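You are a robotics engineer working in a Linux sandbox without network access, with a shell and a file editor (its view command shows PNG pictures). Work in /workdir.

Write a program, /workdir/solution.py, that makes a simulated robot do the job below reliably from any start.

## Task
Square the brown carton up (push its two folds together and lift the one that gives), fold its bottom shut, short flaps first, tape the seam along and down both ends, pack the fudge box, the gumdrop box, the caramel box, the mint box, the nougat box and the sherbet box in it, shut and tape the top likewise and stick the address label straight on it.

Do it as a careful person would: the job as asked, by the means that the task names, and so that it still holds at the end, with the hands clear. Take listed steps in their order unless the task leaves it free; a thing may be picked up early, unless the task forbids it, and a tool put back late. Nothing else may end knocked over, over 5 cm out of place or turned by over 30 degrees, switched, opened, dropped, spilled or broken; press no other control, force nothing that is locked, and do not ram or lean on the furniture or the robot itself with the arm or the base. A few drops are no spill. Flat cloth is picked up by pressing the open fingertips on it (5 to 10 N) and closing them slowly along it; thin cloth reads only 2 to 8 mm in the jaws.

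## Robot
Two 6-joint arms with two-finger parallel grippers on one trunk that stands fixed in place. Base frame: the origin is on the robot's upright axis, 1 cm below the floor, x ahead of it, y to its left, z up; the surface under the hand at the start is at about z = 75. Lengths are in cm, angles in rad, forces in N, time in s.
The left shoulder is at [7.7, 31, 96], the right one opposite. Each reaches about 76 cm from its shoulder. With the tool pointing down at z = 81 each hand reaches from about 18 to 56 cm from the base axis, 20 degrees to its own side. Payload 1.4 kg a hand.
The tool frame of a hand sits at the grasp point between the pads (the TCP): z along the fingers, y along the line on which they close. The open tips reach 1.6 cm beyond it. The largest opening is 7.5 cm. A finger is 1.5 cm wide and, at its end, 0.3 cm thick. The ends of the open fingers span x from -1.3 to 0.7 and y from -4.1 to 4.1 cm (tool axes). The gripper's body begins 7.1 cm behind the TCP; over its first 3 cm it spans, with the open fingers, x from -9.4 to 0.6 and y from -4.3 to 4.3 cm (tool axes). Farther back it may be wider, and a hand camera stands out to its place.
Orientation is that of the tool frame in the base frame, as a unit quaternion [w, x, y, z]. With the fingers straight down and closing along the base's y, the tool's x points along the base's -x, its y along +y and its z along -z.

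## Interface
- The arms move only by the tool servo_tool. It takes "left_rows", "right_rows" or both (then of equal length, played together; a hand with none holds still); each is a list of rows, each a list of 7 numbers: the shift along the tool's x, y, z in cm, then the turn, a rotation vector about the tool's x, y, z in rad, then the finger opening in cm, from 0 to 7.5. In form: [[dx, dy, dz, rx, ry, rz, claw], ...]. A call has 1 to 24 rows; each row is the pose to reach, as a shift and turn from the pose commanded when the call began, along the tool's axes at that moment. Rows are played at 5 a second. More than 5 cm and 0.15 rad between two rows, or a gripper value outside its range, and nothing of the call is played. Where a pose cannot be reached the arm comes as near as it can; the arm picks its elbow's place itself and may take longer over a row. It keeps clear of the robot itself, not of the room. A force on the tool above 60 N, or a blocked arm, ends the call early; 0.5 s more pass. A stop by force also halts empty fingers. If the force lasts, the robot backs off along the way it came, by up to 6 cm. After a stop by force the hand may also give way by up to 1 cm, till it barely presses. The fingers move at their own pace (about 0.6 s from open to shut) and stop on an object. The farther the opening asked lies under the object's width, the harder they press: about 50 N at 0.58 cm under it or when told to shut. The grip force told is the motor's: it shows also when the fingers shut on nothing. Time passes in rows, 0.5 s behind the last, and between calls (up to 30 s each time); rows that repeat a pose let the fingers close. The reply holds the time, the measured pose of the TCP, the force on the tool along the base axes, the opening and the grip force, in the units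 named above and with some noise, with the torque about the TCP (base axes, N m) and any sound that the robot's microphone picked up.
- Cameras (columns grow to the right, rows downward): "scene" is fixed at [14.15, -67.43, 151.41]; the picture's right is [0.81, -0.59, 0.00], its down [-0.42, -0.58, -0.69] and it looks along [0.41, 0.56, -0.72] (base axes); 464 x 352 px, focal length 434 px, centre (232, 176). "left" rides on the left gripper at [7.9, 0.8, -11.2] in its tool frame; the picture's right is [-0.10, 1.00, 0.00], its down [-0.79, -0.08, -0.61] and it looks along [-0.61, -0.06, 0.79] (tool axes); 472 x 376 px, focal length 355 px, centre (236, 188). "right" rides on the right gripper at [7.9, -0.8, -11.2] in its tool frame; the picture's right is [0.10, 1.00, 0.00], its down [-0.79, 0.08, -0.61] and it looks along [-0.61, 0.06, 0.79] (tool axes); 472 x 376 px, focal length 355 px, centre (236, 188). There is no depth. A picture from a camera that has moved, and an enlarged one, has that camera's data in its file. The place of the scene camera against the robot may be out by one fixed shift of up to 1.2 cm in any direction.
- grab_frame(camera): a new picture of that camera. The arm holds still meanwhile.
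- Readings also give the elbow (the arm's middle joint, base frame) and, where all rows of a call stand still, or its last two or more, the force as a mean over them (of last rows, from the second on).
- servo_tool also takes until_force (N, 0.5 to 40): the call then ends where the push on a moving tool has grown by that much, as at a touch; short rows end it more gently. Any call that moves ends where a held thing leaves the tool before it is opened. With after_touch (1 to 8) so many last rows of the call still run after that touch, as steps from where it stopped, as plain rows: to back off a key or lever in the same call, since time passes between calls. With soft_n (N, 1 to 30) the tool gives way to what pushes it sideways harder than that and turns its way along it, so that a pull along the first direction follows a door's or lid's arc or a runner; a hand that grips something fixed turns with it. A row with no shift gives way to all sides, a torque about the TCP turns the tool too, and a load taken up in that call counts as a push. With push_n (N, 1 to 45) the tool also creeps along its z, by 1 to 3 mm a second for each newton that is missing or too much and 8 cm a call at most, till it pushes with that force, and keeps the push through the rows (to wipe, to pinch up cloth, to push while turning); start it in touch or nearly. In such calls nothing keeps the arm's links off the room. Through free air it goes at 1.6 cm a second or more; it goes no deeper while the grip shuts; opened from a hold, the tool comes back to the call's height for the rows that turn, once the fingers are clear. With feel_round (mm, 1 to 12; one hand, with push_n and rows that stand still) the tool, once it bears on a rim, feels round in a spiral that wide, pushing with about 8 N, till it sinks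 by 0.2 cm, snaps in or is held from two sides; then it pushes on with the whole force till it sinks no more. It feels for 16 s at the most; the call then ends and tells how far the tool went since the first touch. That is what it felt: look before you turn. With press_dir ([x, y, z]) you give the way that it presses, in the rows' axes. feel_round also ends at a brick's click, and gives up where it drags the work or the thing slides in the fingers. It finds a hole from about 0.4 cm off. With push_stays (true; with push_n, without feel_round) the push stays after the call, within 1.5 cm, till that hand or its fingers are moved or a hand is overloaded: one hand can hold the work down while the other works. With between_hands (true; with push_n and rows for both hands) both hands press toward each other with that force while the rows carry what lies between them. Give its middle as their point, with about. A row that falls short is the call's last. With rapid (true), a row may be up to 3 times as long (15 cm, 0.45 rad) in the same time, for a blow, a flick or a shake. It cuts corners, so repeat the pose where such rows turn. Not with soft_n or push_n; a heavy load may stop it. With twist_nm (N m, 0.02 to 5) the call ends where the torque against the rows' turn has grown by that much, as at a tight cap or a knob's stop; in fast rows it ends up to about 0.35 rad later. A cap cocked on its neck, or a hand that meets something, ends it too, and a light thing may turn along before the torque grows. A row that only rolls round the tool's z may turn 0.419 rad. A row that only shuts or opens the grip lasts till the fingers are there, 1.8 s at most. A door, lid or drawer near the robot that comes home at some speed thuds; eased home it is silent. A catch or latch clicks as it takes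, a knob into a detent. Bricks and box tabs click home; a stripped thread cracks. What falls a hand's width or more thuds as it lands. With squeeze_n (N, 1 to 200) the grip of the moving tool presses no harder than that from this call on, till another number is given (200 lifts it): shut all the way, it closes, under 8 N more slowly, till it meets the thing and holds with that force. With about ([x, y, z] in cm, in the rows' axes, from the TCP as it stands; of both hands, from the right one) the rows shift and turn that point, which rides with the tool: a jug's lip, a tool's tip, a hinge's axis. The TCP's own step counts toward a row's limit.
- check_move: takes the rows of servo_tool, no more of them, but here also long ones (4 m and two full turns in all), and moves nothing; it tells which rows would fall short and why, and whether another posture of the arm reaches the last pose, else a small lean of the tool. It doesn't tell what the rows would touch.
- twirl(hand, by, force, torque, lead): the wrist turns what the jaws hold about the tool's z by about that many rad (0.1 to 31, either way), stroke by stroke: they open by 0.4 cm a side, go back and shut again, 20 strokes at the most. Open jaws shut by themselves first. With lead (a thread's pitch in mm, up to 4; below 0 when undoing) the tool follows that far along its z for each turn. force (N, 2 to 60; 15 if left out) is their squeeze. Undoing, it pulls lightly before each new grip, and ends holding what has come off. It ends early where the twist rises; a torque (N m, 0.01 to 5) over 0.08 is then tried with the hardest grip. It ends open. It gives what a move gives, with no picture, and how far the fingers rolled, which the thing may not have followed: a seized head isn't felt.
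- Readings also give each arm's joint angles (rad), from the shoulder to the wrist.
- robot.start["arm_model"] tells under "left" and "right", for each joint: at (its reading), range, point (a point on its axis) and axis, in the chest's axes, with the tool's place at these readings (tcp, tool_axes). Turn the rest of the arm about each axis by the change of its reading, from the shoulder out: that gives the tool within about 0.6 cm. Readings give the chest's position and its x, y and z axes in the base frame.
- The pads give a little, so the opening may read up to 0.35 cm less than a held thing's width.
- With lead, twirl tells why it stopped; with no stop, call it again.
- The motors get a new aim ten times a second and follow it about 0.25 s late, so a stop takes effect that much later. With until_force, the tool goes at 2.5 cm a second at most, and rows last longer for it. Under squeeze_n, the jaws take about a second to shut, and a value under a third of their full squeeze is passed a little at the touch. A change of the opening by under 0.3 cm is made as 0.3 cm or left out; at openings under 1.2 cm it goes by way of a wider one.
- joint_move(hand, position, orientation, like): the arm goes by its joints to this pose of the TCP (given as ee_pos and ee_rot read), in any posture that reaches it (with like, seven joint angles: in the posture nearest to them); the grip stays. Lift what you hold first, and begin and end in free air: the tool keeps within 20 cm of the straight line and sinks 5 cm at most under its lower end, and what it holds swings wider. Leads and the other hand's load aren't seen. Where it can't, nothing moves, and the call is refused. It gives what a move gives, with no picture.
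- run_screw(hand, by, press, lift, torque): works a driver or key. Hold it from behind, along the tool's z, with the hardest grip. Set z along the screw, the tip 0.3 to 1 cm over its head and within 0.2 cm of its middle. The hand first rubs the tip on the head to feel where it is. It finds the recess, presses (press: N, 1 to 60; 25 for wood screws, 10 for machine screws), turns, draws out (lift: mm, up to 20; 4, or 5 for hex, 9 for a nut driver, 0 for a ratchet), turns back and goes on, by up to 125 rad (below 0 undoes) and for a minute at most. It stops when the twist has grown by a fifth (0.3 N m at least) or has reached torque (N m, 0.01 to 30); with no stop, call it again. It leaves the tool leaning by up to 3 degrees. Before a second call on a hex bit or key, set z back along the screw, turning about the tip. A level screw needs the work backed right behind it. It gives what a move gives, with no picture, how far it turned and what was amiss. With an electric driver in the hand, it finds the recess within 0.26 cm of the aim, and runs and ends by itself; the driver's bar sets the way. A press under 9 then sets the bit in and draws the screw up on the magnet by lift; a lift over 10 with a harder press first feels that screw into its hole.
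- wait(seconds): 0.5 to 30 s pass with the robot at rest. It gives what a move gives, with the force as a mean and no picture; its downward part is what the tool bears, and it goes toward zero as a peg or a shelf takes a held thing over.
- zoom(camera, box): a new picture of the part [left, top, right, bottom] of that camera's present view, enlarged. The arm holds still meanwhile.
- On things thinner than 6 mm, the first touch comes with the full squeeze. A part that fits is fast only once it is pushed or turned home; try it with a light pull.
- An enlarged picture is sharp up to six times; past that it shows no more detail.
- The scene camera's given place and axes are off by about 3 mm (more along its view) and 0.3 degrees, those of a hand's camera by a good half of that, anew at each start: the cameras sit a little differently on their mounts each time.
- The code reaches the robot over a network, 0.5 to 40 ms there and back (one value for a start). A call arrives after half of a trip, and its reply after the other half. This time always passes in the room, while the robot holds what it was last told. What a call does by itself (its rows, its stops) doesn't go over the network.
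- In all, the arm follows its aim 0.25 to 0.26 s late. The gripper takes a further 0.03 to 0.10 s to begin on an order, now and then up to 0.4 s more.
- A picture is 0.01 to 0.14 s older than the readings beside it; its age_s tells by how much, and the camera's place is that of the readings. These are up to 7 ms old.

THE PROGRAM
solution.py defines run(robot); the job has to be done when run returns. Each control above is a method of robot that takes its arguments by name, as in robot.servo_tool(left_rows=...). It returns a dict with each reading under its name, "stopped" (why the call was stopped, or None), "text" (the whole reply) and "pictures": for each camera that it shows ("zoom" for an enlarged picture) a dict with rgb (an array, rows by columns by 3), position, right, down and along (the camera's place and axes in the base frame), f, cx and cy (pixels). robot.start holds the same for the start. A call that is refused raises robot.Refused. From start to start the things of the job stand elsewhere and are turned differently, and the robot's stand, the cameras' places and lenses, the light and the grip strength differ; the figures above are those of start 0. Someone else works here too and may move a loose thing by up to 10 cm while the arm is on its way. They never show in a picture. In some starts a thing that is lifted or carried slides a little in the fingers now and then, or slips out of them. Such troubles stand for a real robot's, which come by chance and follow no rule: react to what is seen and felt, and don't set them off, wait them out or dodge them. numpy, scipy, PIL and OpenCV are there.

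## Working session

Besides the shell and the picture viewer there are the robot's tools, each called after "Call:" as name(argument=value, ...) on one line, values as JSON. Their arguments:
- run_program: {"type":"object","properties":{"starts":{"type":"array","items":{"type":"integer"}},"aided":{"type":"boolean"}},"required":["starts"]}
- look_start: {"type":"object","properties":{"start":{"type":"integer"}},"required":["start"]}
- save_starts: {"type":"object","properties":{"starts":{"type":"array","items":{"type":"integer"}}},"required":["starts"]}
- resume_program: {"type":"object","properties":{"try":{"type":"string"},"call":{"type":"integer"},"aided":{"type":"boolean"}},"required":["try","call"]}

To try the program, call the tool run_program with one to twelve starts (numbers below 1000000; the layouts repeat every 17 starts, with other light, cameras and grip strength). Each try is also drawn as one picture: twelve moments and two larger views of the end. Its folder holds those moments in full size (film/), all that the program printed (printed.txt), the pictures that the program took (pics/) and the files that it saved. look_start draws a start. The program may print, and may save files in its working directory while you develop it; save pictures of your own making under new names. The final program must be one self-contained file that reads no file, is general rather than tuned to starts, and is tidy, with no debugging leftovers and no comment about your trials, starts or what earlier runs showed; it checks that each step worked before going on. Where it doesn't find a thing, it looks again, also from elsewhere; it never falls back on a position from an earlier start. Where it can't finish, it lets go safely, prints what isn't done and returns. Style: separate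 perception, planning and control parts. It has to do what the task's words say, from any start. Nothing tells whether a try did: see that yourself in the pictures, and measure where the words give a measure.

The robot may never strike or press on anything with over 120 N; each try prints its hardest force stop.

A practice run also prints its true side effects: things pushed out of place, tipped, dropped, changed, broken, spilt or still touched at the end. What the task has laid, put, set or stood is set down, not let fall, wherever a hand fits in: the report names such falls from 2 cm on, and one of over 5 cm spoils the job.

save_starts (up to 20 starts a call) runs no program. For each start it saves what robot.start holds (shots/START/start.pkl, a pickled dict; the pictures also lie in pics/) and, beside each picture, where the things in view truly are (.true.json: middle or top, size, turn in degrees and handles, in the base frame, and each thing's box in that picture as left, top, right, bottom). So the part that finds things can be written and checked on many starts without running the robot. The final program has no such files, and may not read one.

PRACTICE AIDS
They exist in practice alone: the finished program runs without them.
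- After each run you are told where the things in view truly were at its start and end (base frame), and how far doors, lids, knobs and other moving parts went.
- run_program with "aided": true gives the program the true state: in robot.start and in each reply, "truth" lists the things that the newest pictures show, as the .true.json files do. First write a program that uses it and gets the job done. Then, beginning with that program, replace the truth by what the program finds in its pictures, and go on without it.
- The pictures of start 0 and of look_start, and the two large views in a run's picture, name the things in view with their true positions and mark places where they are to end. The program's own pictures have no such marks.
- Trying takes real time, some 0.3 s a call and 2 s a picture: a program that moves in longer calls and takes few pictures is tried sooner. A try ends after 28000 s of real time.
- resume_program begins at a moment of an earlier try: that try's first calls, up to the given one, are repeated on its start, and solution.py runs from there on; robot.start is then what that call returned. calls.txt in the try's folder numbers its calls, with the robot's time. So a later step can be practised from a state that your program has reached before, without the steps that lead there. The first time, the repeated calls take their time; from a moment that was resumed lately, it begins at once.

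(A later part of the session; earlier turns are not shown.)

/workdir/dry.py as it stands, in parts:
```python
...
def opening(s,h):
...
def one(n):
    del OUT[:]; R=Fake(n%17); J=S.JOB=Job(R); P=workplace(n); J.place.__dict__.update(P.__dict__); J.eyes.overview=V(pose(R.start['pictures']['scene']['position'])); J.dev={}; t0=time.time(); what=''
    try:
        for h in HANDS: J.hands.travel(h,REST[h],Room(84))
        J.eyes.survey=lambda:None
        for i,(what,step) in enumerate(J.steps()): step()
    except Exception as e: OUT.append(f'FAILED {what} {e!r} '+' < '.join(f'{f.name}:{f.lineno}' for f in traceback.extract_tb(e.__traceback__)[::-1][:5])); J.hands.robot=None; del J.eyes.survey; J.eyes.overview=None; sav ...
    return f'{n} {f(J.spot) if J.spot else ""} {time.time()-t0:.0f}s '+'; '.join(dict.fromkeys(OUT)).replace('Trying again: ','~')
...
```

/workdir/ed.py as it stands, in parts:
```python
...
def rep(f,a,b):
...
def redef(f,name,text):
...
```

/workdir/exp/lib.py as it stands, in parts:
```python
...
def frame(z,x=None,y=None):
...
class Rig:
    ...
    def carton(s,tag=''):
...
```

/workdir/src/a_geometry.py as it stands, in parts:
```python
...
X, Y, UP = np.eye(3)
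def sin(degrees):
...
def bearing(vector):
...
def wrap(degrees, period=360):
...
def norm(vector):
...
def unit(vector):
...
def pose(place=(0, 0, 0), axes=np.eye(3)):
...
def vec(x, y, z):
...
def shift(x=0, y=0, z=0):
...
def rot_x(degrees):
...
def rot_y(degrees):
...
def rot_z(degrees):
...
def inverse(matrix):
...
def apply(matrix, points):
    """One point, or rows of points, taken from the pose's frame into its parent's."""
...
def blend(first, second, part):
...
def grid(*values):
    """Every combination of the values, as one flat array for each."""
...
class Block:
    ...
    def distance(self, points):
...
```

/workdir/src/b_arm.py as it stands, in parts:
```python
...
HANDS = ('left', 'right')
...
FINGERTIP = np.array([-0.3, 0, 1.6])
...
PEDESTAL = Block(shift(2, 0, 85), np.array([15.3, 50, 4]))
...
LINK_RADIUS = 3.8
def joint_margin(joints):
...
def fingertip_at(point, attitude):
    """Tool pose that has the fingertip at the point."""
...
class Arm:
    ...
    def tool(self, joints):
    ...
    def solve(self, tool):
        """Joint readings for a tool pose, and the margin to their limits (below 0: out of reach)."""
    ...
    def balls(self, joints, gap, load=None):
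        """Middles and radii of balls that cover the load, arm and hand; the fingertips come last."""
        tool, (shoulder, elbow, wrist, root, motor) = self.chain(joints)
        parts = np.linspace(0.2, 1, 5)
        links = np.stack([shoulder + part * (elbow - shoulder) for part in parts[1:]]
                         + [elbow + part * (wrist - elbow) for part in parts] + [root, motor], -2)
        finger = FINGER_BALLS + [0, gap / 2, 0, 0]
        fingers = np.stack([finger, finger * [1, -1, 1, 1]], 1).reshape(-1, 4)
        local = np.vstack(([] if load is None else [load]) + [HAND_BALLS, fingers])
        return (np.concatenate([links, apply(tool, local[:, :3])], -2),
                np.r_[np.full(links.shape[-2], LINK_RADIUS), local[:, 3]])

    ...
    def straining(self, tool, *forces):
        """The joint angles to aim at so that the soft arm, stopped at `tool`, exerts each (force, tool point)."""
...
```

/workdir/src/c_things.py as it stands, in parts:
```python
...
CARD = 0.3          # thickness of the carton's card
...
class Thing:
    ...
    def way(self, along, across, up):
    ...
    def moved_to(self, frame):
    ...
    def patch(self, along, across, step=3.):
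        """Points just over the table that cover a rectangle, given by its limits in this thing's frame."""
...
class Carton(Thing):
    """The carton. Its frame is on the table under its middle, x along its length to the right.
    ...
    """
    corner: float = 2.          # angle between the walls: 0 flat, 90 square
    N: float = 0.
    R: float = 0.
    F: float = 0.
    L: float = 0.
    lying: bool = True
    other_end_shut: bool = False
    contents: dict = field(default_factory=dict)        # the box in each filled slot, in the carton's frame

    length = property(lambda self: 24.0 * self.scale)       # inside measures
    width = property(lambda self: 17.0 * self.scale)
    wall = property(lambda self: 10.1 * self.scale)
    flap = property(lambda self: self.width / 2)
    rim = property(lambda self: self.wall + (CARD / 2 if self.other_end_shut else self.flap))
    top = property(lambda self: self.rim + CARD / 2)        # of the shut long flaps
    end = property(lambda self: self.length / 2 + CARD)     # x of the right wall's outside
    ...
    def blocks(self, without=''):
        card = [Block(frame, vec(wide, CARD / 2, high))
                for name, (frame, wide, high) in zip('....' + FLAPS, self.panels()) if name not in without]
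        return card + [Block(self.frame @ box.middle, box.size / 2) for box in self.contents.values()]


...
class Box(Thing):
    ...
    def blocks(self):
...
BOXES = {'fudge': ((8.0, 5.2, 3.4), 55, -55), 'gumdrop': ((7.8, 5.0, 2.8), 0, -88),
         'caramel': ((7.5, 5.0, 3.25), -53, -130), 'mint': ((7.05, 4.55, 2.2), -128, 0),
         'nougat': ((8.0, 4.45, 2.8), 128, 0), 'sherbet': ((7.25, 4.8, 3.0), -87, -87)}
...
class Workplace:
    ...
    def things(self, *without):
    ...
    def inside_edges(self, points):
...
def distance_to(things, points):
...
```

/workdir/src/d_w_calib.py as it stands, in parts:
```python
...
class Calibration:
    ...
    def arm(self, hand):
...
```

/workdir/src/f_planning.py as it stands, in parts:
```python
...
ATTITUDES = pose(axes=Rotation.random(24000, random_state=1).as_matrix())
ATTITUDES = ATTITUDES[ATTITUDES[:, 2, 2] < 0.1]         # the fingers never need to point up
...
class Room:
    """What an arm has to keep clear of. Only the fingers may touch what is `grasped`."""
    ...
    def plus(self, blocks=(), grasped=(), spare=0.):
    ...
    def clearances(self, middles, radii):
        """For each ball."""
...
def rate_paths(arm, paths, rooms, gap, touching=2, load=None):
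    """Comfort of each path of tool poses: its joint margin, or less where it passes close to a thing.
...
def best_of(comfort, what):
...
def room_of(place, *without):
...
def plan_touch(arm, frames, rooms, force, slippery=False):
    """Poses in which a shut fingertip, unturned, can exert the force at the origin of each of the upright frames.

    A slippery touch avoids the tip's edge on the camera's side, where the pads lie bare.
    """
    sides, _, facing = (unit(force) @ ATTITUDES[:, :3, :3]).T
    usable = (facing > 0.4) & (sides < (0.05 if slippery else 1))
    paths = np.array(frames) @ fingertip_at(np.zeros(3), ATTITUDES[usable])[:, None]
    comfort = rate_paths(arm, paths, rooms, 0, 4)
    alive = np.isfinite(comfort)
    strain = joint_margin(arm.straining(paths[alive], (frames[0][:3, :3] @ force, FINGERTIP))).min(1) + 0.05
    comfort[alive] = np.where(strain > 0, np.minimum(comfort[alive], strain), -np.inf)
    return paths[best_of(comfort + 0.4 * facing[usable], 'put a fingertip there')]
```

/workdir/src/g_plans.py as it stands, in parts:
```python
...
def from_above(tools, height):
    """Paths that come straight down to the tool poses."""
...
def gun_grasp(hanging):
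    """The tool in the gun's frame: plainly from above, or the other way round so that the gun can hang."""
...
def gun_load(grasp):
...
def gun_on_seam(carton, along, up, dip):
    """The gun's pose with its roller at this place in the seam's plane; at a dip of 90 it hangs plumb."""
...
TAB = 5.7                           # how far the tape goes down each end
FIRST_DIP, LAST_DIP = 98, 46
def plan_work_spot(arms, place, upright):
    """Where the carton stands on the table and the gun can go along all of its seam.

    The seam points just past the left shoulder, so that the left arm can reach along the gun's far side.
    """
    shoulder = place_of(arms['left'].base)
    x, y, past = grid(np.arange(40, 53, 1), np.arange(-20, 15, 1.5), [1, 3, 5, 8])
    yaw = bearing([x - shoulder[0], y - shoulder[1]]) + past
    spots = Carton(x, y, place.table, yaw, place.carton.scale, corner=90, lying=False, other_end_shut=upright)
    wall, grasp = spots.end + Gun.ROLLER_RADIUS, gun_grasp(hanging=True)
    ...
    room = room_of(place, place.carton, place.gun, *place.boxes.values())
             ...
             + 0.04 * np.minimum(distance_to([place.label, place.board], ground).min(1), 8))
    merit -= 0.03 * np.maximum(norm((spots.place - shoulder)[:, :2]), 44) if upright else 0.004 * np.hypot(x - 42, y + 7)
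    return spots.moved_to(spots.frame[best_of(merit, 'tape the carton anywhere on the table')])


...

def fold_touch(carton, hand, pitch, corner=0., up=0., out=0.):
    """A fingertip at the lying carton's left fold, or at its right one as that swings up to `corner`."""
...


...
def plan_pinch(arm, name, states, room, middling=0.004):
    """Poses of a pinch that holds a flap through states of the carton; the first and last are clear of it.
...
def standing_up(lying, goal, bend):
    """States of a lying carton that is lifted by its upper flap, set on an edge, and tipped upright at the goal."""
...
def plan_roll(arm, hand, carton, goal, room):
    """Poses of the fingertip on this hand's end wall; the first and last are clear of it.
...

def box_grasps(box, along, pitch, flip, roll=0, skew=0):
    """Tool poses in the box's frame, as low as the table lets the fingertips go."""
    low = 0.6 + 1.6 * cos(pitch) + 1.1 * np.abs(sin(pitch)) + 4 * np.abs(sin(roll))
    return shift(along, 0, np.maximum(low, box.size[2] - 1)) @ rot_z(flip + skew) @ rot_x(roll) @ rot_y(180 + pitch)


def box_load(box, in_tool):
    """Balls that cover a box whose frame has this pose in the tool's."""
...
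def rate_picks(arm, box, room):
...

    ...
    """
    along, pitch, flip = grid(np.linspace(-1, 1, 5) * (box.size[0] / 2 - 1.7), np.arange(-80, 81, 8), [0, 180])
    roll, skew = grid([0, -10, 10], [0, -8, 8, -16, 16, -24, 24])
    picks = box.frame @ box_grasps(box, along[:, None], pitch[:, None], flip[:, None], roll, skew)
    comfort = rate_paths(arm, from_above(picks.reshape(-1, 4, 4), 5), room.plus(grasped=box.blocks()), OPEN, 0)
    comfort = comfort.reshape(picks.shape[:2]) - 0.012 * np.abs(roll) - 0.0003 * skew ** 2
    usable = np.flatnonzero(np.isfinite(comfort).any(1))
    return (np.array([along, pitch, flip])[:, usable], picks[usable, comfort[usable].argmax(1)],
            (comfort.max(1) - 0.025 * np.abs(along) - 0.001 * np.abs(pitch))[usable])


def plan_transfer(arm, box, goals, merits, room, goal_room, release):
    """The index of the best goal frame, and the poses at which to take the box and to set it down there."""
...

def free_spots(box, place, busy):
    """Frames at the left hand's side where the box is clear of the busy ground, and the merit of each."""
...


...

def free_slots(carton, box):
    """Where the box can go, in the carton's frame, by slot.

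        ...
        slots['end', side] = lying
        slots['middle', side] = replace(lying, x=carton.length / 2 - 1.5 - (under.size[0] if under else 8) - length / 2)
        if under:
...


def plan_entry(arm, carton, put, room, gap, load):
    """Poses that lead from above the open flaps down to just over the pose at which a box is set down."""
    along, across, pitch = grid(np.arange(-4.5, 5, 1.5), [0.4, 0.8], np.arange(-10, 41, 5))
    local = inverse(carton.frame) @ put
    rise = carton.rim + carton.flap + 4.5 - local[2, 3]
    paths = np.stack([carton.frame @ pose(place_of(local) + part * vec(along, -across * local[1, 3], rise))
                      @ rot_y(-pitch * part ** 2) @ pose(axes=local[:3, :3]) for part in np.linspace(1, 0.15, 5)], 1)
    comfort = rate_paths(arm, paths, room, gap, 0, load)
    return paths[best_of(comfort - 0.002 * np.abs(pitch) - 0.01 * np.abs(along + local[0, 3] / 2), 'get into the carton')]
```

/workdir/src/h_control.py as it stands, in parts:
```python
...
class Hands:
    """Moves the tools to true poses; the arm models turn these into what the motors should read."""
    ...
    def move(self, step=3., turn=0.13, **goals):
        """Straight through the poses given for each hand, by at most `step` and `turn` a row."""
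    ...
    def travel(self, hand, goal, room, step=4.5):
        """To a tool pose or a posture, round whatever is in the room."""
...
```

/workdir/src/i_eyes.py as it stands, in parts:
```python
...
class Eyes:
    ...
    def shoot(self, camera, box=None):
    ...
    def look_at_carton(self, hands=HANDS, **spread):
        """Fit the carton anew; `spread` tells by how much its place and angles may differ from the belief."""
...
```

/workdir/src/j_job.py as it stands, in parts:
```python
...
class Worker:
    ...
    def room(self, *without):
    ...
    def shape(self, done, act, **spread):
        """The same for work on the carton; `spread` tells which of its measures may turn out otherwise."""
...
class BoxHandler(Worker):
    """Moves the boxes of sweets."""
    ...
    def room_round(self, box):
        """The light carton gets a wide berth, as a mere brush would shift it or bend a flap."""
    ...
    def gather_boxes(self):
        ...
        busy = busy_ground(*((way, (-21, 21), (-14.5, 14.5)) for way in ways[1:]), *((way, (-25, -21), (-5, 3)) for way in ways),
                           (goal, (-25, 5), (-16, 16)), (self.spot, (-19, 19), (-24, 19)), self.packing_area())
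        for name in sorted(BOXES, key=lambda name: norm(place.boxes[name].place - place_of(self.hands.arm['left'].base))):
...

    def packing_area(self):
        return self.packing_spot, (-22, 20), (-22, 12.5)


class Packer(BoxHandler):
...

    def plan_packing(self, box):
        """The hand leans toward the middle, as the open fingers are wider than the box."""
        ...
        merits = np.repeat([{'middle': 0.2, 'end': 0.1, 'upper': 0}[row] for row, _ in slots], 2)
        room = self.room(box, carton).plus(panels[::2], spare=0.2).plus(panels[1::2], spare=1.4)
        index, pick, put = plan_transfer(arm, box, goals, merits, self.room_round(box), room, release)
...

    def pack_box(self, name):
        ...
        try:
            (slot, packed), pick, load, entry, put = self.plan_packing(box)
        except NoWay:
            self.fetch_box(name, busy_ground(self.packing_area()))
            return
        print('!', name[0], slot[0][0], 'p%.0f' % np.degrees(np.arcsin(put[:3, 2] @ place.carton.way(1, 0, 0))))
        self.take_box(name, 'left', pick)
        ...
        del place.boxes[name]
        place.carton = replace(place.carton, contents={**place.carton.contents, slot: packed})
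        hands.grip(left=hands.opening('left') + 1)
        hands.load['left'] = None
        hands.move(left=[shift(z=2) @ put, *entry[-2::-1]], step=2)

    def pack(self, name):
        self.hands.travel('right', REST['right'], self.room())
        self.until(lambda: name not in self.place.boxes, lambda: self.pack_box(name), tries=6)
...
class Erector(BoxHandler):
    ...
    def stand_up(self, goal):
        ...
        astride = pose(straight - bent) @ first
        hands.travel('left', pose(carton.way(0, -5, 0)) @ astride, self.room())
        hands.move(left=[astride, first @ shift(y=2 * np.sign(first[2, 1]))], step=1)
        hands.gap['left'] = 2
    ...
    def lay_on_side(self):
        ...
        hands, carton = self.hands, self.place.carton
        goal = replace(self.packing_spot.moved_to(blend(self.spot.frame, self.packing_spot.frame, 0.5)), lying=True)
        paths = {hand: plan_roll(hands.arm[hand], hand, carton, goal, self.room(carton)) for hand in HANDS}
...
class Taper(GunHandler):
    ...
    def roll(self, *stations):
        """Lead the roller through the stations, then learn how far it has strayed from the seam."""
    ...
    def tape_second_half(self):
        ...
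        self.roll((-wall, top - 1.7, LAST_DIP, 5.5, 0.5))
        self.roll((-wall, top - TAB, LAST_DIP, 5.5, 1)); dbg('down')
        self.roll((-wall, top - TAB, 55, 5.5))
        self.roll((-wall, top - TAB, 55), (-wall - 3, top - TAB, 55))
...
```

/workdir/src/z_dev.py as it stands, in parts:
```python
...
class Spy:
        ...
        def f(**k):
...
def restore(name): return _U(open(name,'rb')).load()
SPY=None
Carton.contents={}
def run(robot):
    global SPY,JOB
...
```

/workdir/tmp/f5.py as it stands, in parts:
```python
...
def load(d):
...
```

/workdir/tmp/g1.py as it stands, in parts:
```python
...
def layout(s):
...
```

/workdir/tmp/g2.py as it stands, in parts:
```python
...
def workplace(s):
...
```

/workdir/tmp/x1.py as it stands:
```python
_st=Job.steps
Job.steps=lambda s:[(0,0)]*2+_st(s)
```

```bash
cd /workdir; export PYTHONPATH=$PYTHONPATH:. OMP_NUM_THREADS=1 OPENBLAS_NUM_THREADS=1; cat > tmp/p3.py <<'EOF'
from tmp.g2 import *
import S
from multiprocessing import Pool
def pt(arm, frames, rooms, force, slippery=False):
    sides, bk, facing = (unit(force) @ ATTITUDES[:, :3, :3]).T
    usable = (facing > 0.4) & (sides < 0.05+0.4*np.abs(bk))
    paths = np.array(frames) @ fingertip_at(np.zeros(3), ATTITUDES[usable])[:, None]
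    comfort = rate_paths(arm, paths, rooms, 0, 4); alive = np.isfinite(comfort)
    if not alive.any(): return 0
    strain = joint_margin(arm.straining(paths[alive], (frames[0][:3, :3] @ force, FINGERTIP))).min(1)
    return (strain>0).sum()
S.plan_touch=pt
def one(n):
    J=restore(f'tmp/dry/fail{n}.pkl'); c=J.place.carton; o=f'{n} {f(c)}\n'
    for yaw in (-40,-55,-70,-85):
        o+=f'{yaw}: '
        for dx,dy in ((-2,0),(-2,6),(2,0),(2,6),(2,12),(6,6)):
            goal=replace(J.packing_spot,x=c.x+dx,y=c.y+dy,yaw=yaw,lying=True)
            try: T=plan_pinch(ARMS['left'],'F',standing_up(goal,J.packing_spot,30),J.room(c),.03); m='%.2f'%ARMS['left'].solve(T)[1].min()
            except Trouble: m='----'
            o+='%3d/%2d %s | '%(*[plan_roll(ARMS[h],h,c,goal,J.room(c,*J.place.boxes.values())) for h in HANDS],m)
        o+='\n'
    return o
print(*Pool(2).map(one,(13,0)))
EOF
python3 tmp/p3.py
```

```text
13 (42,-6,-40)
-40: 398/ 9 0.35 | 382/31 0.40 | 492/ 7 0.37 | 483/22 0.42 | 450/31 0.42 | 549/10 0.42 | 
-55: 458/31 0.42 | 419/47 0.42 | 532/39 0.42 | 495/47 0.42 | 437/47 0.42 | 530/42 0.42 | 
-70: 455/20 0.42 | 380/20 0.42 | 464/36 0.42 | 402/27 0.42 | 337/26 0.42 | 376/40 0.42 | 
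-85: 327/14 0.42 | 282/16 0.42 | 287/19 0.42 | 252/19 0.42 | 211/19 0.40 | 208/20 0.42 | 
 0 (45,-12,-46)
-40: 679/ 0 0.47 | 727/ 3 0.31 | 751/ 0 0.53 | 802/ 2 0.48 | 783/ 7 0.37 | 887/ 0 0.54 | 
-55: 815/ 7 0.47 | 783/17 0.41 | 882/ 7 0.37 | 846/22 0.36 | 796/24 0.29 | 894/20 0.40 | 
-70: 787/ 9 0.39 | 708/14 0.29 | 787/24 0.43 | 714/24 0.29 | 600/20 0.29 | 658/24 0.42 | 
-85: 575/ 8 0.29 | 485/ 8 0.29 | 500/ 8 0.42 | 443/ 8 0.29 | 377/ 8 0.29 | 388/12 0.29 | 
```

```bash
cd /workdir; export PYTHONPATH=$PYTHONPATH:. OMP_NUM_THREADS=1 OPENBLAS_NUM_THREADS=1; cat > tmp/e1.py <<'EOF'
from ed import *
rep('f_',"""    sides, _, facing = (unit(force) @ ATTITUDES[:, :3, :3]).T
    usable = (facing > 0.4) & (sides < (0.05 if slippery else 1))
""","""    edge, back, facing = (unit(force) @ ATTITUDES[:, :3, :3]).T
    bare = slippery * np.maximum(edge, 0)
    usable = (facing > 0.4) & (bare < 0.05 + 0.4 * np.abs(back))
""")
rep('f_',"comfort + 0.4 * facing[usable]","comfort + (0.4 * facing - 0.6 * bare)[usable]")
rep('g_',"def fold_touch(",'''def plan_rolling_spot(place, spot):
    """Where the carton comes to lie when it has been drawn back and rolled away from the robot."""
    x, y, yaw = grid(np.arange(38, 56), np.arange(-10, 11, 2), np.arange(-85, -29, 5))
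    goals = replace(spot, x=x, y=y, yaw=yaw, lying=True, other_end_shut=True)
    ground = goals.patch((-12.5, 12.5), (-26, 9.5))
    space = np.min([distance_to([place.label, place.board], ground).min(1), PEDESTAL.distance(ground + 9 * UP).min(1),
                    place.inside_edges(goals.patch((-11, 11), (-9.5, -9))).min(1)], 0)
    merit = np.minimum(space, 2.5) - 0.03 * np.abs(yaw - spot.yaw + 18) - 0.1 * np.hypot(x - spot.x - 2, y - spot.y - 7)
    return goals.moved_to(goals.frame[merit.argmax()])


def fold_touch(''')
rep('j_',"goal = replace(self.packing_spot.moved_to(blend(self.spot.frame, self.packing_spot.frame, 0.5)), lying=True)","goal = plan_rolling_spot(self.place, self.spot)")
rep('j_',"(self.spot, (-19, 19), (-24, 19)), self.packing_area())","""(self.spot, (-21, 19), (-14, 14)),
                           (plan_rolling_spot(place, self.spot), (-14, 14), (-26, 11)), self.packing_area())""")
rep('j_',"(-22, 20), (-22, 12.5)","(-20, 19), (-14, 11)")
rep('b_',"np.r_[np.full(links.shape[-2], LINK_RADIUS), local[:, 3]])","np.r_[np.full(links.shape[-2] - 2, LINK_RADIUS), 3.4, 3.4, local[:, 3]])")
rep('j_',"spare=1.4)","spare=vec(0, 1.3, 0.4))")
rep('g_',"np.arange(-80, 81, 8), [0, 180])\n    roll","np.arange(-78, 79, 6), [0, 180])\n    roll")
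rep('g_',"x=carton.length / 2 - 1.5 - (under","x=carton.length / 2 - 1.3 - (under")
redef('g_','free_spots','''
def free_spots(box, place, busy, carton):
    """Frames at the left hand's side that are clear of the busy ground and of the standing carton, with their merits.

    The outermost are best, as they leave room for more boxes.
    """
    x, y, turn = grid(np.arange(20, 62, 1.5), np.arange(14, 66, 1.5), np.arange(-180, 180, 22.5))
    boxes = replace(box, x=x, y=y, table=place.table, yaw=bearing([x - 6, y - 30]) + turn)
    space = distance_to(place.things(box), boxes.patch((-4, 4), (-4, 4), 4)).min(1)
    apart = np.minimum(cdist(boxes.place, busy).min(1) - 4.5, distance_to([carton], boxes.place) - 9)
    reach = np.hypot(x - 6, y - 30)
    merit = 0.08 * np.minimum(space, 2.5) + 0.005 * np.minimum(apart, 22) - 0.015 * np.abs(reach - np.clip(reach, 27, 47))
    merit[(space < 0.7) | (apart < 0) | (place.inside_edges(boxes.place) < 5)] = -np.inf
    best = np.concatenate([np.flatnonzero(turn == value)[np.argsort(-merit[turn == value])[:60:3]] for value in set(turn)])
    return boxes.frame[best], (merit - 0.4 * sin(turn) ** 2)[best]
''')
rep('j_',"free_spots(box, place, busy)","free_spots(box, place, busy, self.packing_spot)")
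rep('j_',"""        hands.travel('left', pose(carton.way(0, -5, 0)) @ astride, self.room())
""","""        hovers = pose(carton.way(*grid([0, 3, -3], [-5, -4, -3], 0))) @ astride
        hands.travel('left', hovers[np.minimum(hands.arm['left'].solve(hovers)[1], 0.05).argmax()], self.room())
""")
EOF
python3 tmp/e1.py; ./build tmp/x1.py; time python3 dry.py 2>&1 | sed 's/; ! /;/g; s/ l (/(/g' | cut -c1-330
```

```text
0 (45,-12,-46) 16s ! fudge(54,35);drag nougat l;nougat(35,35);f e p36;g e p36;c u p48;m u p42;nougat(52,35); FAILED pack the nougat box Trouble('it did not work in several tries') until:42 < pack:207 < <lambda>:576 < one:34
1 (44,-11,-42) 16s ! mint(48,44);caramel(35,44);nougat(53,34);sherbet(48,24);f e p36;g e p42;c u p36;m u p36;nougat(50,44); FAILED pack the nougat box Trouble('it did not work in several tries') until:42 < pack:207 < <lambda>:576 < one:34
2 (40,-5,-41) 17s ! fudge(30,30);gumdrop(36,42);mint(54,42);caramel(56,32);f e p36;g e p36;c u p36;m u p42;n m p12;sherbet(52,42); FAILED pack the sherbet box Trouble('it did not work in several tries') until:42 < pack:207 < <lambda>:576 < one:34
3 (42,-6,-40) 17s ! gumdrop(38,60);fudge(30,53);f e p36;g e p36;c u p36;m u p42;n m p12;sherbet(40,50); FAILED pack the sherbet box Trouble('it did not work in several tries') until:42 < pack:207 < <lambda>:576 < one:34
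4 (42,-6,-40) 17s ! fudge(52,38);gumdrop(40,38);sherbet(34,28);nougat(56,28);caramel(60,17);f e p36;g e p36;c u p36;m u p36;nougat(52,38); FAILED pack the nougat box Trouble('it did not work in several tries') until:42 < pack:207 < <lambda>:576 < one:34
5 (42,-6,-40) 18s ! fudge(41,46);mint(40,34);nougat(30,41);f e p30;g e p36;c u p36;m u p36;nougat(42,46); FAILED pack the nougat box Trouble('it did not work in several tries') until:42 < pack:207 < <lambda>:576 < one:34
6 (42,-6,-40) 11s ! fudge(32,44);caramel(48,44);nougat(52,35);f e p36;g m p12;c e p42;m u p48;n u p42;s m p12
7 (40,-8,-43) 16s ! fudge(48,32);caramel(59,35);nougat(52,22);mint(32,35);f e p36;g e p24;c u p36;m u p36;nougat(53,35); FAILED pack the nougat box Trouble('it did not work in several tries') until:42 < pack:207 < <lambda>:576 < one:34
8 (41,-6,-41) 18s ! gumdrop(44,35);fudge(32,35);sherbet(42,24);caramel(56,35);mint(54,24);nougat(59,16);f e p30;g e p36;c u p36;m u p30;nougat(53,35); FAILED pack the nougat box Trouble('it did not work in several tries') until:42 < pack:207 < <lambda>:576 < one:34
9 (45,-10,-42) 17s ! gumdrop(41,40);fudge(41,29);nougat(60,40);mint(60,20);f e p36;g e p36;c u p36;m u p36;nougat(41,40); FAILED pack the nougat box Trouble('it did not work in several tries') until:42 < pack:207 < <lambda>:576 < one:34
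10 (45,-12,-46) 11s ! gumdrop(52,36);fudge(40,36);mint(42,26);caramel(58,29);nougat r (48,-4); FAILED make room Trouble('it did not work in several tries') until:42 < gather_boxes:163 < one:34
11 (41,-6,-41) 13s ! fudge(36,36);gumdrop(47,36);nougat(53,28);mint(41,26);sherbet(58,36);caramel(59,16);f e p36;g e p42;c u p42;m m p12;n u p42;s m p12
12 (42,-6,-40) 21s ! nougat(52,35);fudge(40,35);gumdrop(47,26);sherbet(58,26);mint(29,34);caramel(24,24);f e p36;g e p36;c u p36;m u p48; FAILED pack the nougat box Trouble('it did not work in several tries') until:42 < pack:207 < <lambda>:576 < one:34
13 (42,-6,-40) 15s ! caramel(41,44);nougat(52,44);sherbet(56,35);f e p36;g e p36;c u p42;m u p42;n m p12;sherbet(50,44); FAILED pack the sherbet box Trouble('it did not work in several tries') until:42 < pack:207 < <lambda>:576 < one:34
14 (45,-10,-44) 9s ! fudge(48,46);nougat(38,46);drag sherbet l;sherbet(50,28);f e p36;g e p42;c u p42;m u p42;n m p12;s m p12
15 (41,-6,-41) 15s ! sherbet(47,50);f e p30;g e p36;c u p54;m u p36;nougat(30,52); FAILED pack the nougat box Trouble('it did not work in several tries') until:42 < pack:207 < <lambda>:576 < one:34
16 (42,-6,-40) 19s ! fudge(46,47);mint(32,46);caramel(36,36);sherbet r (39,5); noview Box;sherbet(44,26);f e p36;g e p36;c u p36;m u p36;nougat(42,47); FAILED pack the nougat box Trouble('it did not work in several tries') until:42 < pack:207 < <lambda>:576 < one:34
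real	2m18.466s
user	3m59.651s
sys	0m20.714s
```

```bash
cd /workdir; export PYTHONPATH=$PYTHONPATH:. OMP_NUM_THREADS=1 OPENBLAS_NUM_THREADS=1; cat > tmp/p3.py <<'EOF'
from tmp.g2 import *
J=restore('tmp/dry/fail13.pkl'); c=J.place.carton; arm=ARMS['left']; room=Room(0).plus(c.blocks()[:8][1::2]); print(f(c))
for p in (-12,-6,0,6,12,18,24):
    o=''
    for s in (-3,-2,-1,0,1,2,3,4):
        T=c.frame@shift(s,3,2.9)@rot_x(7)@rot_y(180-p); j,m=arm.solve(from_above(T,5)); cl=room.clearances(*arm.balls(j,6)).min(0); o+='%5.1f(%2d)'%(cl.min(),cl.argmin())
    print('%3d'%p,o,m.round(2))
print(open('start0/pics/000_left.json').read()[:10]); import pickle; st=pickle.load(open('shots/13/start.pkl','rb')); print([k for k in st if 'left' not in k and 'right' not in k])
EOF
python3 tmp/p3.py; ls runs/065_start13/dbg*.png | head -3
```

```text
(46,-0,-32)
-12  -1.9(22) -1.9(22) -1.9(22) -1.9(22) -1.9(22) -1.8(22) -1.8(22) -1.8(22) [-1.04 -1.  ]
 -6  -0.9(22) -0.9(22) -0.9(22) -0.9(22) -0.8(22) -0.9(22) -0.9(22) -1.0(22) [-0.81 -0.76]
  0  -1.5(22) -0.5(22) -0.9(10) -1.0(10) -1.0(10) -1.0(10) -1.0(10) -1.1(10) [-0.57 -0.52]
  6  -2.0(22) -1.7(22) -0.7(22)  0.1(10) -0.7(10) -0.9(10) -1.0(10) -1.1(10) [-0.33 -0.27]
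 12  -1.3(21) -1.9(22) -1.8(22) -0.8(22)  0.2(22)  0.6(10) -0.1(10) -0.5(10) [-0.08 -0.01]
 18  -0.9(20) -1.4(21) -2.0(22) -1.7(22) -0.7(22)  0.3(22)  1.3(22)  1.0(10) [0.18 0.24]
 24  -1.2(20) -0.9(20) -1.3(21) -2.2(22) -1.5(22) -0.5(22)  0.5(22)  1.5(22) [0.43 0.5 ]
{"position
['stopped', 'text', 'clock', 'chest position', 'chest axes', 'pictures', 'arm_model']
runs/065_start13/dbg0381.png
runs/065_start13/dbg0383.png
runs/065_start13/dbg0385.png
```

```bash
cd /workdir; export PYTHONPATH=$PYTHONPATH:. OMP_NUM_THREADS=1 OPENBLAS_NUM_THREADS=1; cat > tmp/p3.py <<'EOF'
from tmp.g2 import *
P=workplace(13); arm=ARMS['right']; grasp=gun_grasp(True); room=room_of(P,P.carton,P.gun,*P.boxes.values())
for x,y,yaw in ((41,5,-30),(42,5,-33),(43,7,-29),(44,4,-32),(45,8,-27),(46,0,-32)):
    c=Carton(x,y,P.table,yaw,corner=90,lying=False,other_end_shut=True); wall=c.end+1.25; o=f(c)+' d%.0f'%np.hypot(x-6,y-30)
    for a,u,d in ((wall + 4, -TAB, FIRST_DIP), (wall + 2, 3, FIRST_DIP), (0, 3, 75), (-wall, 3, LAST_DIP), (-wall - 1, -TAB, LAST_DIP)):
        j,m=arm.solve(gun_on_seam(c,a,c.top+u,d)@grasp); cl=room.clearances(*arm.balls(j,2.2,gun_load(grasp))); o+=' | m%.2f c%.1f(%d)'%(m,cl.min(),cl.argmin())
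    print(o)
for n in range(17): P=workplace(n); c=plan_work_spot(ARMS,P,True); print(n,f(c),'d%.0f'%np.hypot(c.x-6,c.y-30),'z%.1f'%P.table,end='; ')
EOF
python3 tmp/p3.py
```

```text
(41,5,-30) d43 | m0.70 c2.7(19) | m0.66 c11.4(19) | m1.04 c11.9(19) | m0.88 c4.7(7) | m0.76 c-0.7(31)
(42,5,-33) d44 | m0.73 c2.7(19) | m0.70 c11.4(19) | m1.07 c11.9(19) | m0.86 c5.6(7) | m0.80 c-0.7(31)
(43,7,-29) d44 | m0.56 c2.7(19) | m0.40 c11.0(0) | m1.16 c11.9(19) | m0.94 c6.1(7) | m0.77 c-0.7(31)
(44,4,-32) d46 | m0.66 c2.7(19) | m0.49 c11.4(19) | m1.10 c11.9(19) | m0.92 c6.9(7) | m0.75 c-0.3(31)
(45,8,-27) d45 | m0.25 c2.7(19) | m0.12 c9.4(0) | m1.26 c11.9(19) | m1.02 c7.2(6) | m0.75 c0.4(31)
(46,0,-32) d50 | m0.50 c2.7(19) | m0.35 c10.3(16) | m1.07 c11.9(19) | m0.89 c8.5(7) | m0.67 c1.3(31)
0 (44,2,-31) d47 z75.0; 1 (45,1,-32) d49 z74.1; 2 (40,2,-34) d44 z74.6; 3 (41,6,-30) d43 z74.8; 4 (41,4,-32) d44 z74.7; 5 (46,-0,-32) d50 z73.0; 6 (45,1,-32) d49 z74.0; 7 (40,2,-34) d44 z74.6; 8 (40,2,-34) d44 z74.8; 9 (46,-0,-32) d50 z73.4; 10 (44,2,-31) d47 z75.0; 11 (40,6,-31) d42 z74.2; 12 (43,7,-27) d44 z74.2; 13 (46,-0,-32) d50 z73.1; 14 (45,1,-32) d49 z74.4; 15 (40,2,-34) d44 z74.6; 16 (45,2,-30) d48 z73.7; 
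```

```bash
cd /workdir; export PYTHONPATH=$PYTHONPATH:. OMP_NUM_THREADS=1 OPENBLAS_NUM_THREADS=1; cat > tmp/e1.py <<'EOF'
from ed import *
rep('g_',"(-wall - 1, -TAB, LAST_DIP))","(-wall, 1 - TAB, LAST_DIP + 1))")
rep('g_',"0.03 * np.maximum(norm((spots.place - shoulder)[:, :2]), 44)","0.08 * np.maximum(norm((spots.place - shoulder)[:, :2]), 45)")
rep('j_',"self.roll((-wall, top - TAB, LAST_DIP, 5.5, 1))","self.roll((-wall, top + 1 - TAB, LAST_DIP + 1, 5.5, 1))")
rep('j_',"self.roll((-wall, top - TAB, 55, 5.5))","self.roll((-wall, top - TAB, 55, 5.5, 0.5))")
rep('c_',"contents: dict = field(default_factory=dict)        # the box in each filled slot, in the carton's frame","contents: tuple = ()        # boxes, in the carton's frame")
rep('c_',"self.contents.values()","self.contents")
rep('z_',"Carton.contents={}\n","")
redef('g_','free_slots','''
def packing_place(carton, box):
    """The next box as it is to lie, in the carton's frame.

    The right end takes two stacks of two, and the two lowest boxes go before them. The left end stays
    empty, so that its flap can be pushed far in.
    """
    count, (length, width, _) = len(carton.contents), box.size
    side = (1, -1, -1, 1, 1, -1)[count]
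    right_end = 3.1 if count in (1, 3) else carton.length / 2 - 0.6
    packed = replace(box, x=right_end - length / 2, y=side * (width / 2 + 0.6), table=2 * CARD, yaw=0)
    if count < 4:
        return packed
    under = carton.contents[1 - side]
    return replace(packed, x=packed.x - 0.4, y=under.y, table=under.table + under.size[2])
''')
redef('j_','plan_packing','''
    def plan_packing(self, box, packed):
        """The hand leans toward the middle, as the open fingers are wider than the box."""
        arm, carton = self.hands.arm['left'], self.place.carton
        release, panels = box.size[1] + 0.8, carton.blocks()[:8]
        tilt, turn = grid([-6, -3, 0, 3, 6, 9, 12], [0, 180])
        goals = (carton.frame @ packed.frame @ shift(z=0.3 + 0.07 * np.abs(tilt))
                 @ rot_x(7 * np.sign(packed.y)) @ rot_y(tilt) @ rot_z(turn))
        room, entrance = (self.room(box, carton).plus(panels[::2], spare=0.2).plus(panels[1::2], spare=vec(0, spare, 0.3))
                          for spare in ((0.7, 1) if packed.x < 3 else (2, 2)))
        index, pick, put = plan_transfer(arm, box, goals, -0.006 * np.abs(tilt), self.room_round(box), room, release)
        load = box_load(box, inverse(put) @ goals[index])
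        return pick, load, plan_entry(arm, carton, put, entrance, release), put
''')
rep('g_',"def plan_entry(arm, carton, put, room, gap, load):","def plan_entry(arm, carton, put, room, gap):")
rep('g_',"""    along, across, pitch = grid(np.arange(-4.5, 5, 1.5), [0.4, 0.8], np.arange(-10, 41, 5))
    local = inverse(carton.frame) @ put
""","""    local = inverse(carton.frame) @ put
    along, across, pitch = grid(np.arange(-1, 5) - local[0, 3], [0.5, 0.8], np.arange(-15, 41, 5))
""")
rep('g_',"""    comfort = rate_paths(arm, paths, room, gap, 0, load)
    return paths[best_of(comfort - 0.002 * np.abs(pitch) - 0.01 * np.abs(along + local[0, 3] / 2), 'get into the carton')]""",
"""    comfort = rate_paths(arm, paths, room, gap, 0) + rate_paths(arm, paths[:, :-2], room, 0)
    return paths[best_of(comfort - 0.002 * np.abs(pitch), 'get into the carton')]""")
rep('g_',"np.linspace(1, 0.15, 5)","np.linspace(1, 0.15, 7)")
rep('j_',"""        try:
            (slot, packed), pick, load, entry, put = self.plan_packing(box)
""","""        packed = packing_place(place.carton, box)
        try:
            pick, load, entry, put = self.plan_packing(box, packed)
""")
rep('j_',"slot[0][0], ","")
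rep('j_',"contents={**place.carton.contents, slot: packed})","contents=(*place.carton.contents, packed))")
rep('j_',"""        hands.move(left=[shift(z=2) @ put, *entry[-2::-1]], step=2)
""","""        hands.move(left=[shift(z=2) @ put, *entry[-2::-1]], step=2)
        self.eyes.look_at_carton(['left'], x=1, y=1, yaw=3)
        print('  ', *[n[0] + str(apply(inverse(place.carton.frame) @ self.dev['G'], SPY.fresh[n + ' box']['centre']).round(1)) for n in BOXES if SPY and n + ' box' in SPY.fresh and n not in place.boxes])
""")
EOF
python3 tmp/e1.py; ./build tmp/x1.py; time python3 dry.py 2>&1 | sed 's/; ! /;/g; s/ l (/(/g; s/[a-z]*(\([0-9]*,[0-9]*\))/./g' | cut -c1-330
```

```text
0 (45,-12,-46) 11s ! .;drag nougat l;.;f p42;g p12;c p48;m p12;n p39;.;s p42
1 (44,-11,-42) 11s ! .;.;.;.;f p36;g p6;c p42;m p12;n p42;s p42
2 (40,-5,-41) 12s ! .;.;.;.;f p39;g p12;c p42;m p12;.;n p39;s p42
3 (42,-6,-40) 10s ! .;.;f p39;g p12;c p42;m p12;n p42;s p42
4 (42,-6,-40) 13s ! .;.;.;.;.;f p42;g p12;c p42;m p12;n p42;s p42
5 (42,-6,-40) 14s ! .;.;.;.;f p36;g p12;c p42;m p12;n p36;s p42
6 (42,-6,-40) 10s ! .;.;.;f p42;g p12;c p45;m p12;n p42;s p45
7 (40,-8,-43) 10s ! .;.;.;.;f p42;g p12;c p42;m p12;n p36;s p42
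8 (41,-6,-41) 15s ! .;.;.;.;.;.;f p36;g p12;c p39;m p18;n p36;s p36
9 (45,-10,-42) 12s ! .;.;.;.;.;f p36;g p12;c p42;m p12;n p36;s p42
10 (45,-12,-46) 11s ! .;.;.;.;nougat r (48,-4); FAILED make room Trouble('it did not work in several tries') until:42 < gather_boxes:163 < one:34
11 (41,-6,-41) 13s ! .;.;.;.;.;.;f p42;g p12;c p48;m p12;n p42;s p42
12 (42,-6,-40) 16s ! .;.;.;.;.;.;f p39;g p12;c p42;m p12;n p42;s p42
13 (42,-6,-40) 12s ! .;.;.;.;f p42;g p12;c p42;m p12;n p42;s p42
14 (45,-10,-44) 11s ! .;.;.;drag sherbet l;.;.;f p42;g p12;c p48;m p12;n p42;s p42
15 (41,-6,-41) 9s ! .;f p36;g p12;c p36;m p12;n p42;s p42
16 (42,-6,-40) 12s ! .;.;.;sherbet r .; noview Box;.;f p39;g p12;c p42;m p12;n p42;s p42
real	1m47.744s
user	3m3.396s
sys	0m15.791s
```

Call:
resume_program(try="065_start13", call=423, aided=true)

```text
start 13: the program ran to its end; ended at 949 s after 137 calls; force stops 0; side effects: parcel gumdrops was dropped, not set down; gumdrop box was let fall 10 cm into its place; picture: runs/067_start13/film.png
truly, at the start (base frame, cm): brown carton middle [40.6, -4.5, 73.3], turned -95.0 degrees; fudge box middle [58.2, 24.9, 74.7], turned 73.0 degrees; brown carton inside top [36.2, -4.1, 81.9], turned -95.0 degrees; gumdrop box middle [30.4, 27.7, 74.4], turned 48.0 degrees; caramel box middle [35.7, 16.3, 74.6], turned -63.0 degrees; mint box middle [46.1, 28.1, 74.2], turned 93.0 degrees; nougat box middle [65.1, 12.2, 74.4], turned 136.0 degrees; sherbet box middle [58.8, -7.6, 74.5], turned -169.0 degrees; address label middle [55.5, -41.4, 80.6], turned -95.0 degrees; brown carton left bottom flap middle [32.0, -0.2, 74.0], turned to 0.0 degrees (shut 90.0, open 0.0); brown carton left wall middle [40.9, -1.0, 74.0], turned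 to 2.0 degrees (shut 90.0, open 0.0); brown carton front bottom flap middle [31.3, -3.7, 73.3], turned to 0.0 degrees (shut 90.0, open 0.0); brown carton back bottom flap middle [29.8, -20.6, 74.2], turned to 0.0 degrees (shut 90.0, open 0.0); brown carton left top flap middle [49.9, -1.7, 74.0], turned to 0.0 degrees (shut 90.0, open 0.0); brown carton right bottom flap middle [29.9, -24.1, 73.6], turned to -0.0 degrees (shut 90.0, open 0.0); brown carton back wall middle [39.2, -21.4, 74.2], turned to 178.0 degrees (shut 90.0, open 0.0)
truly, at the end (base frame, cm): brown carton middle [45.3, 12.1, 78.3], turned -30.0 degrees; gumdrop box middle [41.5, 0.5, 75.1], turned 58.0 degrees; caramel box middle [39.7, 41.6, 74.6], turned -45.0 degrees; mint box middle [46.1, 28.1, 74.2], turned 93.0 degrees; nougat box middle [65.1, 12.2, 74.4], turned 136.0 degrees; sherbet box middle [49.9, 39.7, 74.5], turned -127.0 degrees; address label middle [55.5, -41.4, 80.6], turned -95.0 degrees; brown carton left top flap middle [30.5, 10.7, 87.3], turned to 0.1 degrees (shut 90.0, open 0.0); brown carton front top flap middle [45.3, 12.1, 87.7], turned to 0.2 degrees (shut 90.0, open 0.0); brown carton left wall middle [30.5, 10.7, 78.3], turned to 88.9 degrees (shut 90.0, open 0.0); brown carton left bottom flap middle [34.3, 8.6, 73.6], turned to 89.8 degrees (shut 90.0, open 0.0); brown carton back top flap middle [36.8, -3.0, 87.7], turned to 1.1 degrees (shut 90.0, open 0.0)
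truly, parts that move: brown carton left bottom flap turns from 90 (shut) to 0 (open) degrees: 0 at the start, 0 to 89.9 on the way, 89.8 at the end; brown carton left wall turns from 90 (shut) to 0 (open) degrees: 2 at the start, 2 to 88.9 on the way, 88.9 at the end; brown carton front bottom flap turns from 90 (shut) to 0 (open) degrees: 0 at the start, 0 to 90 on the way, 90 at the end; brown carton back bottom flap turns from 90 (shut) to 0 (open) degrees: 0 at the start, 0 to 90.2 on the way, 90 at the end; brown carton left top flap turns from 90 (shut) to 0 (open) degrees: 0 at the start, 0 to 0.1 on the way, 0.1 at the end; brown carton right bottom flap turns from 90 (shut) to 0 (open) degrees: -0 at the start, -0 to 89.9 on the way, 89.8 at the end; brown carton back wall turns from 90 (shut) to 0 (open) degrees: 178 at the start, 91.1 to 178 on the way, 91.1 at the end; brown carton front top flap turns from 90 (shut) to 0 (open) degrees: 0.1 at the start, 0.1 to 0.2 on the way, 0.2 at the end
! f p42
  444 see(41.3,4.8,-31) c92 F2 | T(41.2,4.6,-30) t0 c89 
   f[6.4 3.  2.4]
#16 pack the fudge @444 3s
! g p12
   [458] stopped in row 11 (left hand): the held thing left the tool; the commanded pose is now the measured one
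Trying again: a move was stopped: stopped in row 11 (left hand): the held thing left the tool; the commanded pose is now the measured one
Trying again: the box is not to be seen
Trying again: the box is not to be seen
Trying again: the box is not to be seen
Trying again: the box is not to be seen
Trying again: the box is not to be seen
FAILED pack the gumdrop box 559 Trouble('the box is not to be seen') look_for:1738 < look_at_box:1742 < g:2413 < pack_box:1944 < <lambda>:1968
   560 end T(41.2,4.6,-30) t0 c89
```

```bash
cd /workdir; export PYTHONPATH=$PYTHONPATH:. OMP_NUM_THREADS=1 OPENBLAS_NUM_THREADS=1; ls runs/067_start13/look*.pkl | head -4; cat > tmp/lb.py <<'EOF'
"""box look errors: lb.py glob"""
from S import *
import glob,sys
for p in sorted(sum((glob.glob(f'runs/{a}*/look*.pkl') for a in sys.argv[1:]),[])):
    d=restore(p)
    if d['name']!='look_at_box' or d['r'] is None: continue
    n=d['a'][0]; t=d['truth'].get(n+' box'); b=d['r']
    if t: print(p[5:8],p[-8:-4],n,'err',apply(inverse(b.middle)@d['G'],t['centre']).round(1),'yaw %.0f'%wrap(b.yaw-t['yaw']-90,180),b.size.round(1),t['size'])
EOF
python3 tmp/lb.py 066 067; ls runs/067_start13/pics/*.png | sed 's/.*\///' | head -14 | tr '\n' ' '; sed -n '452,460p' runs/067_start13/calls.txt
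```

```text
runs/067_start13/look0429.pkl
runs/067_start13/look0444.pkl
runs/067_start13/look0449.pkl
runs/067_start13/look0478.pkl
066 0429 fudge err [-0.2 -0.1 -0. ] yaw -0 [7.6 4.9 3.2] [5.0, 7.7, 3.3]
066 0446 gumdrop err [ 0.3 -0.1 -0.1] yaw 1 [7.5 4.8 2.7] [4.8, 7.5, 2.7]
066 0463 caramel err [ 0.1 -0.1 -0. ] yaw 0 [7.1 4.8 3.1] [4.8, 7.2, 3.1]
066 0480 mint err [-0.1 -0.2  0. ] yaw -0 [6.8 4.4 2.1] [4.3, 6.8, 2.1]
066 0497 nougat err [-0.2  0.1 -0. ] yaw 0 [7.7 4.3 2.7] [4.2, 7.7, 2.7]
066 0514 nougat err [ 0.   0.2 -0. ] yaw 0 [7.7 4.3 2.7] [4.2, 7.7, 2.7]
066 0519 nougat err [-0.2  0.1 -0. ] yaw 1 [7.7 4.3 2.7] [4.2, 7.7, 2.7]
066 0538 nougat err [-0.2  0.1 -0.1] yaw -1 [7.7 4.3 2.7] [4.2, 7.7, 2.7]
066 0556 sherbet err [ 0.1 -0.2 -0.1] yaw 0 [7.  4.7 2.9] [4.6, 7.0, 2.9]
067 0429 fudge err [-0.1 -0.2 -0. ] yaw -0 [7.6 4.9 3.2] [5.0, 7.7, 3.3]
067 0449 gumdrop err [ 0.3 -0.1 -0.1] yaw 2 [7.6 4.9 2.7] [4.8, 7.5, 2.7]
481_zoom.png 484_left.png 486_left.png 487_zoom.png 491_left.png 501_left.png 502_zoom.png 504_left.png 506_left.png 507_zoom.png 512_left.png 524_left.png 526_left.png 527_zoom.png 452 829.8 s servo_tool
453 829.8 s grab_frame
454 831.2 s servo_tool
455 834.4 s servo_tool
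456 835.9 s servo_tool
457 840.0 s servo_tool
458 843.1 s servo_tool
459 843.9 s servo_tool
460 844.8 s servo_tool
```

```bash
cd /workdir; export PYTHONPATH=$PYTHONPATH:. OMP_NUM_THREADS=1; P=runs/067_start13/pics; python3 mont.py tmp/m.png 3 0.8 $P/512_left.png $P/524_left.png $P/526_left.png;  cat > tmp/p1.py <<'EOF'
from S import *
J=restore('runs/067_start13/mark16.pkl')[0]; arm=J.hands.arm['left']; c=J.place.carton; box=J.place.boxes['gumdrop']=restore('runs/067_start13/look0449.pkl')['r']
pick,load,entry,put=J.plan_packing(box,packing_place(c,box)); print((inverse(box.frame)@pick)[:3])
room=Room(0).plus(c.blocks())
for T in [*entry,put]:
    m,r=arm.balls(arm.solve(T)[0],5,load); cl=room.clearances(m,r); L=inverse(c.frame)@T
    print(L[:3,3],L[:3,2],cl.argmin(),cl.min().round(2))
EOF
python3 tmp/p1.py
```

```text
[[-0.88  0.28  0.39  2.09]
 [ 0.25  0.96 -0.11  0.  ]
 [-0.41  0.   -0.91  2.51]]
[ 4.   -0.56 23.34] [ 0.37 -0.12 -0.92] 36 5.79
[ 3.7  -0.87 20.57] [ 0.33 -0.12 -0.94] 36 4.23
[ 3.4  -1.19 17.79] [ 0.29 -0.12 -0.95] 32 3.1
[ 3.1  -1.5  15.01] [ 0.26 -0.12 -0.96] 30 2.17
[ 2.8  -1.82 12.24] [ 0.24 -0.12 -0.96] 30 1.77
[ 2.5  -2.13  9.46] [ 0.22 -0.12 -0.97] 30 1.45
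[ 2.19 -2.45  6.68] [ 0.21 -0.12 -0.97] 30 1.13
[ 1.88 -2.78  3.74] [ 0.21 -0.12 -0.97] 33 0.6
```

View /workdir/tmp/m.png

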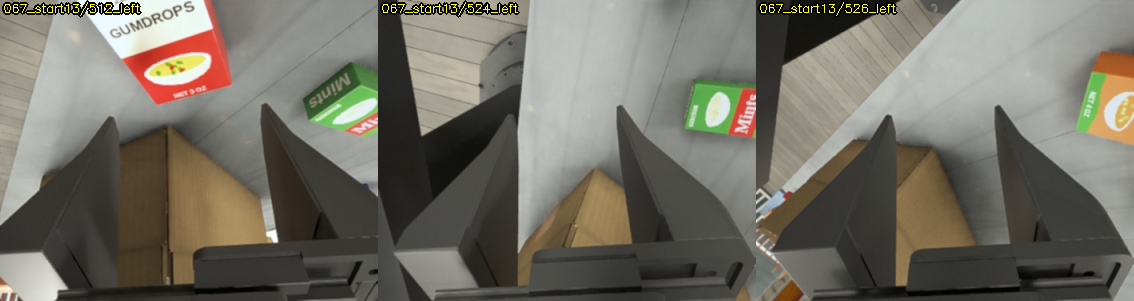

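```bash
cd /workdir; export PYTHONPATH=$PYTHONPATH:. OMP_NUM_THREADS=1 OPENBLAS_NUM_THREADS=1; python3 - <<'EOF'
from tmp.g2 import *
print([(s,layout(s)['fudge box']['size'][1],layout(s)['mint box']['size'][1]) for s in range(17)])
EOF
cat > tmp/e1.py <<'EOF'
from ed import *
redef('g_','box_grasps','''
def box_grasps(box, along, pitch, flip, roll=0, skew=0):
    """Tool poses in the box's frame, with the fingertips just over the table and the pads about `along` the box."""
    up = max(0.2, box.size[2] - 3.2) + 0.9 * np.abs(sin(pitch)) + 4 * np.abs(sin(roll))
    tip = shift(along, 0, up) @ rot_z(flip + skew) @ shift(-1.2 * sin(pitch)) @ rot_x(roll) @ rot_y(180 + pitch)
    return tip @ pose(-FINGERTIP)
''')
rep('g_',"np.linspace(-1, 1, 5) * (box.size[0] / 2 - 1.7)","np.linspace(-1, 1, 7) * (box.size[0] / 2 - 1.5)")
rep('g_',"- 0.0003 * skew ** 2\n","- 0.0003 * skew ** 2\n    comfort[np.abs(along)[:, None] + 2.5 * np.abs(sin(skew)) > box.size[0] / 2 - 1.3] = -np.inf\n")
rep('g_',"0.025 * np.abs(along) - 0.001","0.03 * along ** 2 - 0.001")
rep('g_',"def packing_place(carton, box):","def packing_place(carton, box, longest):")
rep('g_',"right_end = 3.1 if count in (1, 3) else carton.length / 2 - 0.6","right_end = carton.length / 2 - 0.5 - (count in (1, 3)) * (longest + 0.2)")
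rep('j_',"packing_place(place.carton, box)","packing_place(place.carton, box, place.carton.contents[0].size[0] if place.carton.contents else 0)")
EOF
python3 tmp/e1.py; cat > tmp/x2.py <<'EOF'
def inhand(tag):
    h=JOB.hands; n=CUR[0]; JOB.eyes.shoot('left'); t=SPY.fresh.get(n+' box')
    if t: print('    ',tag,apply(inverse(h.tool('left'))@JOB.dev['G'],t['centre']).round(2),h.opening('left'),h.reading['left_finger_force'],end='')
CUR=[0]
_tb=BoxHandler.take_box
def tb(s,name,hand,pick):
    CUR[0]=name; s.SQUEEZE={'fudge':10,'gumdrop':10,'caramel':20,'mint':20,'nougat':30,'sherbet':50}[name]; _tb(s,name,hand,pick); inhand('up')
BoxHandler.take_box=tb
_pl=Hands.play
def pl(s,paths,**k):
    _pl(s,paths,**k)
    if s.load['left'] is not None and not k: inhand('')
Hands.play=pl
EOF
./build tmp/x1.py; python3 dryr.py runs/065_start13/mark15.pkl 2>&1 | tail -3; ./build tmp/x1.py tmp/x2.py
```

```text
[(0, 8.1, 7.1), (1, 8.3, 7.3), (2, 7.7, 6.8), (3, 7.8, 6.8), (4, 8.3, 7.3), (5, 8.5, 7.5), (6, 7.4, 6.5), (7, 8.3, 7.3), (8, 8.6, 7.6), (9, 8.4, 7.3), (10, 8.4, 7.3), (11, 7.6, 6.7), (12, 8.0, 7.0), (13, 7.7, 6.8), (14, 7.5, 6.6), (15, 8.3, 7.3), (16, 8.2, 7.2)]
pack the fudge box 0s ! f p42 | pack the gumdrop box 0s ! g p6 | pack the caramel box 0s ! c p42 | pack the mint box 0s ! m p9 | pack the nougat box 1s ! drag nougat l ! n p36 | pack the sherbet box 0s ! s p42 | 
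```

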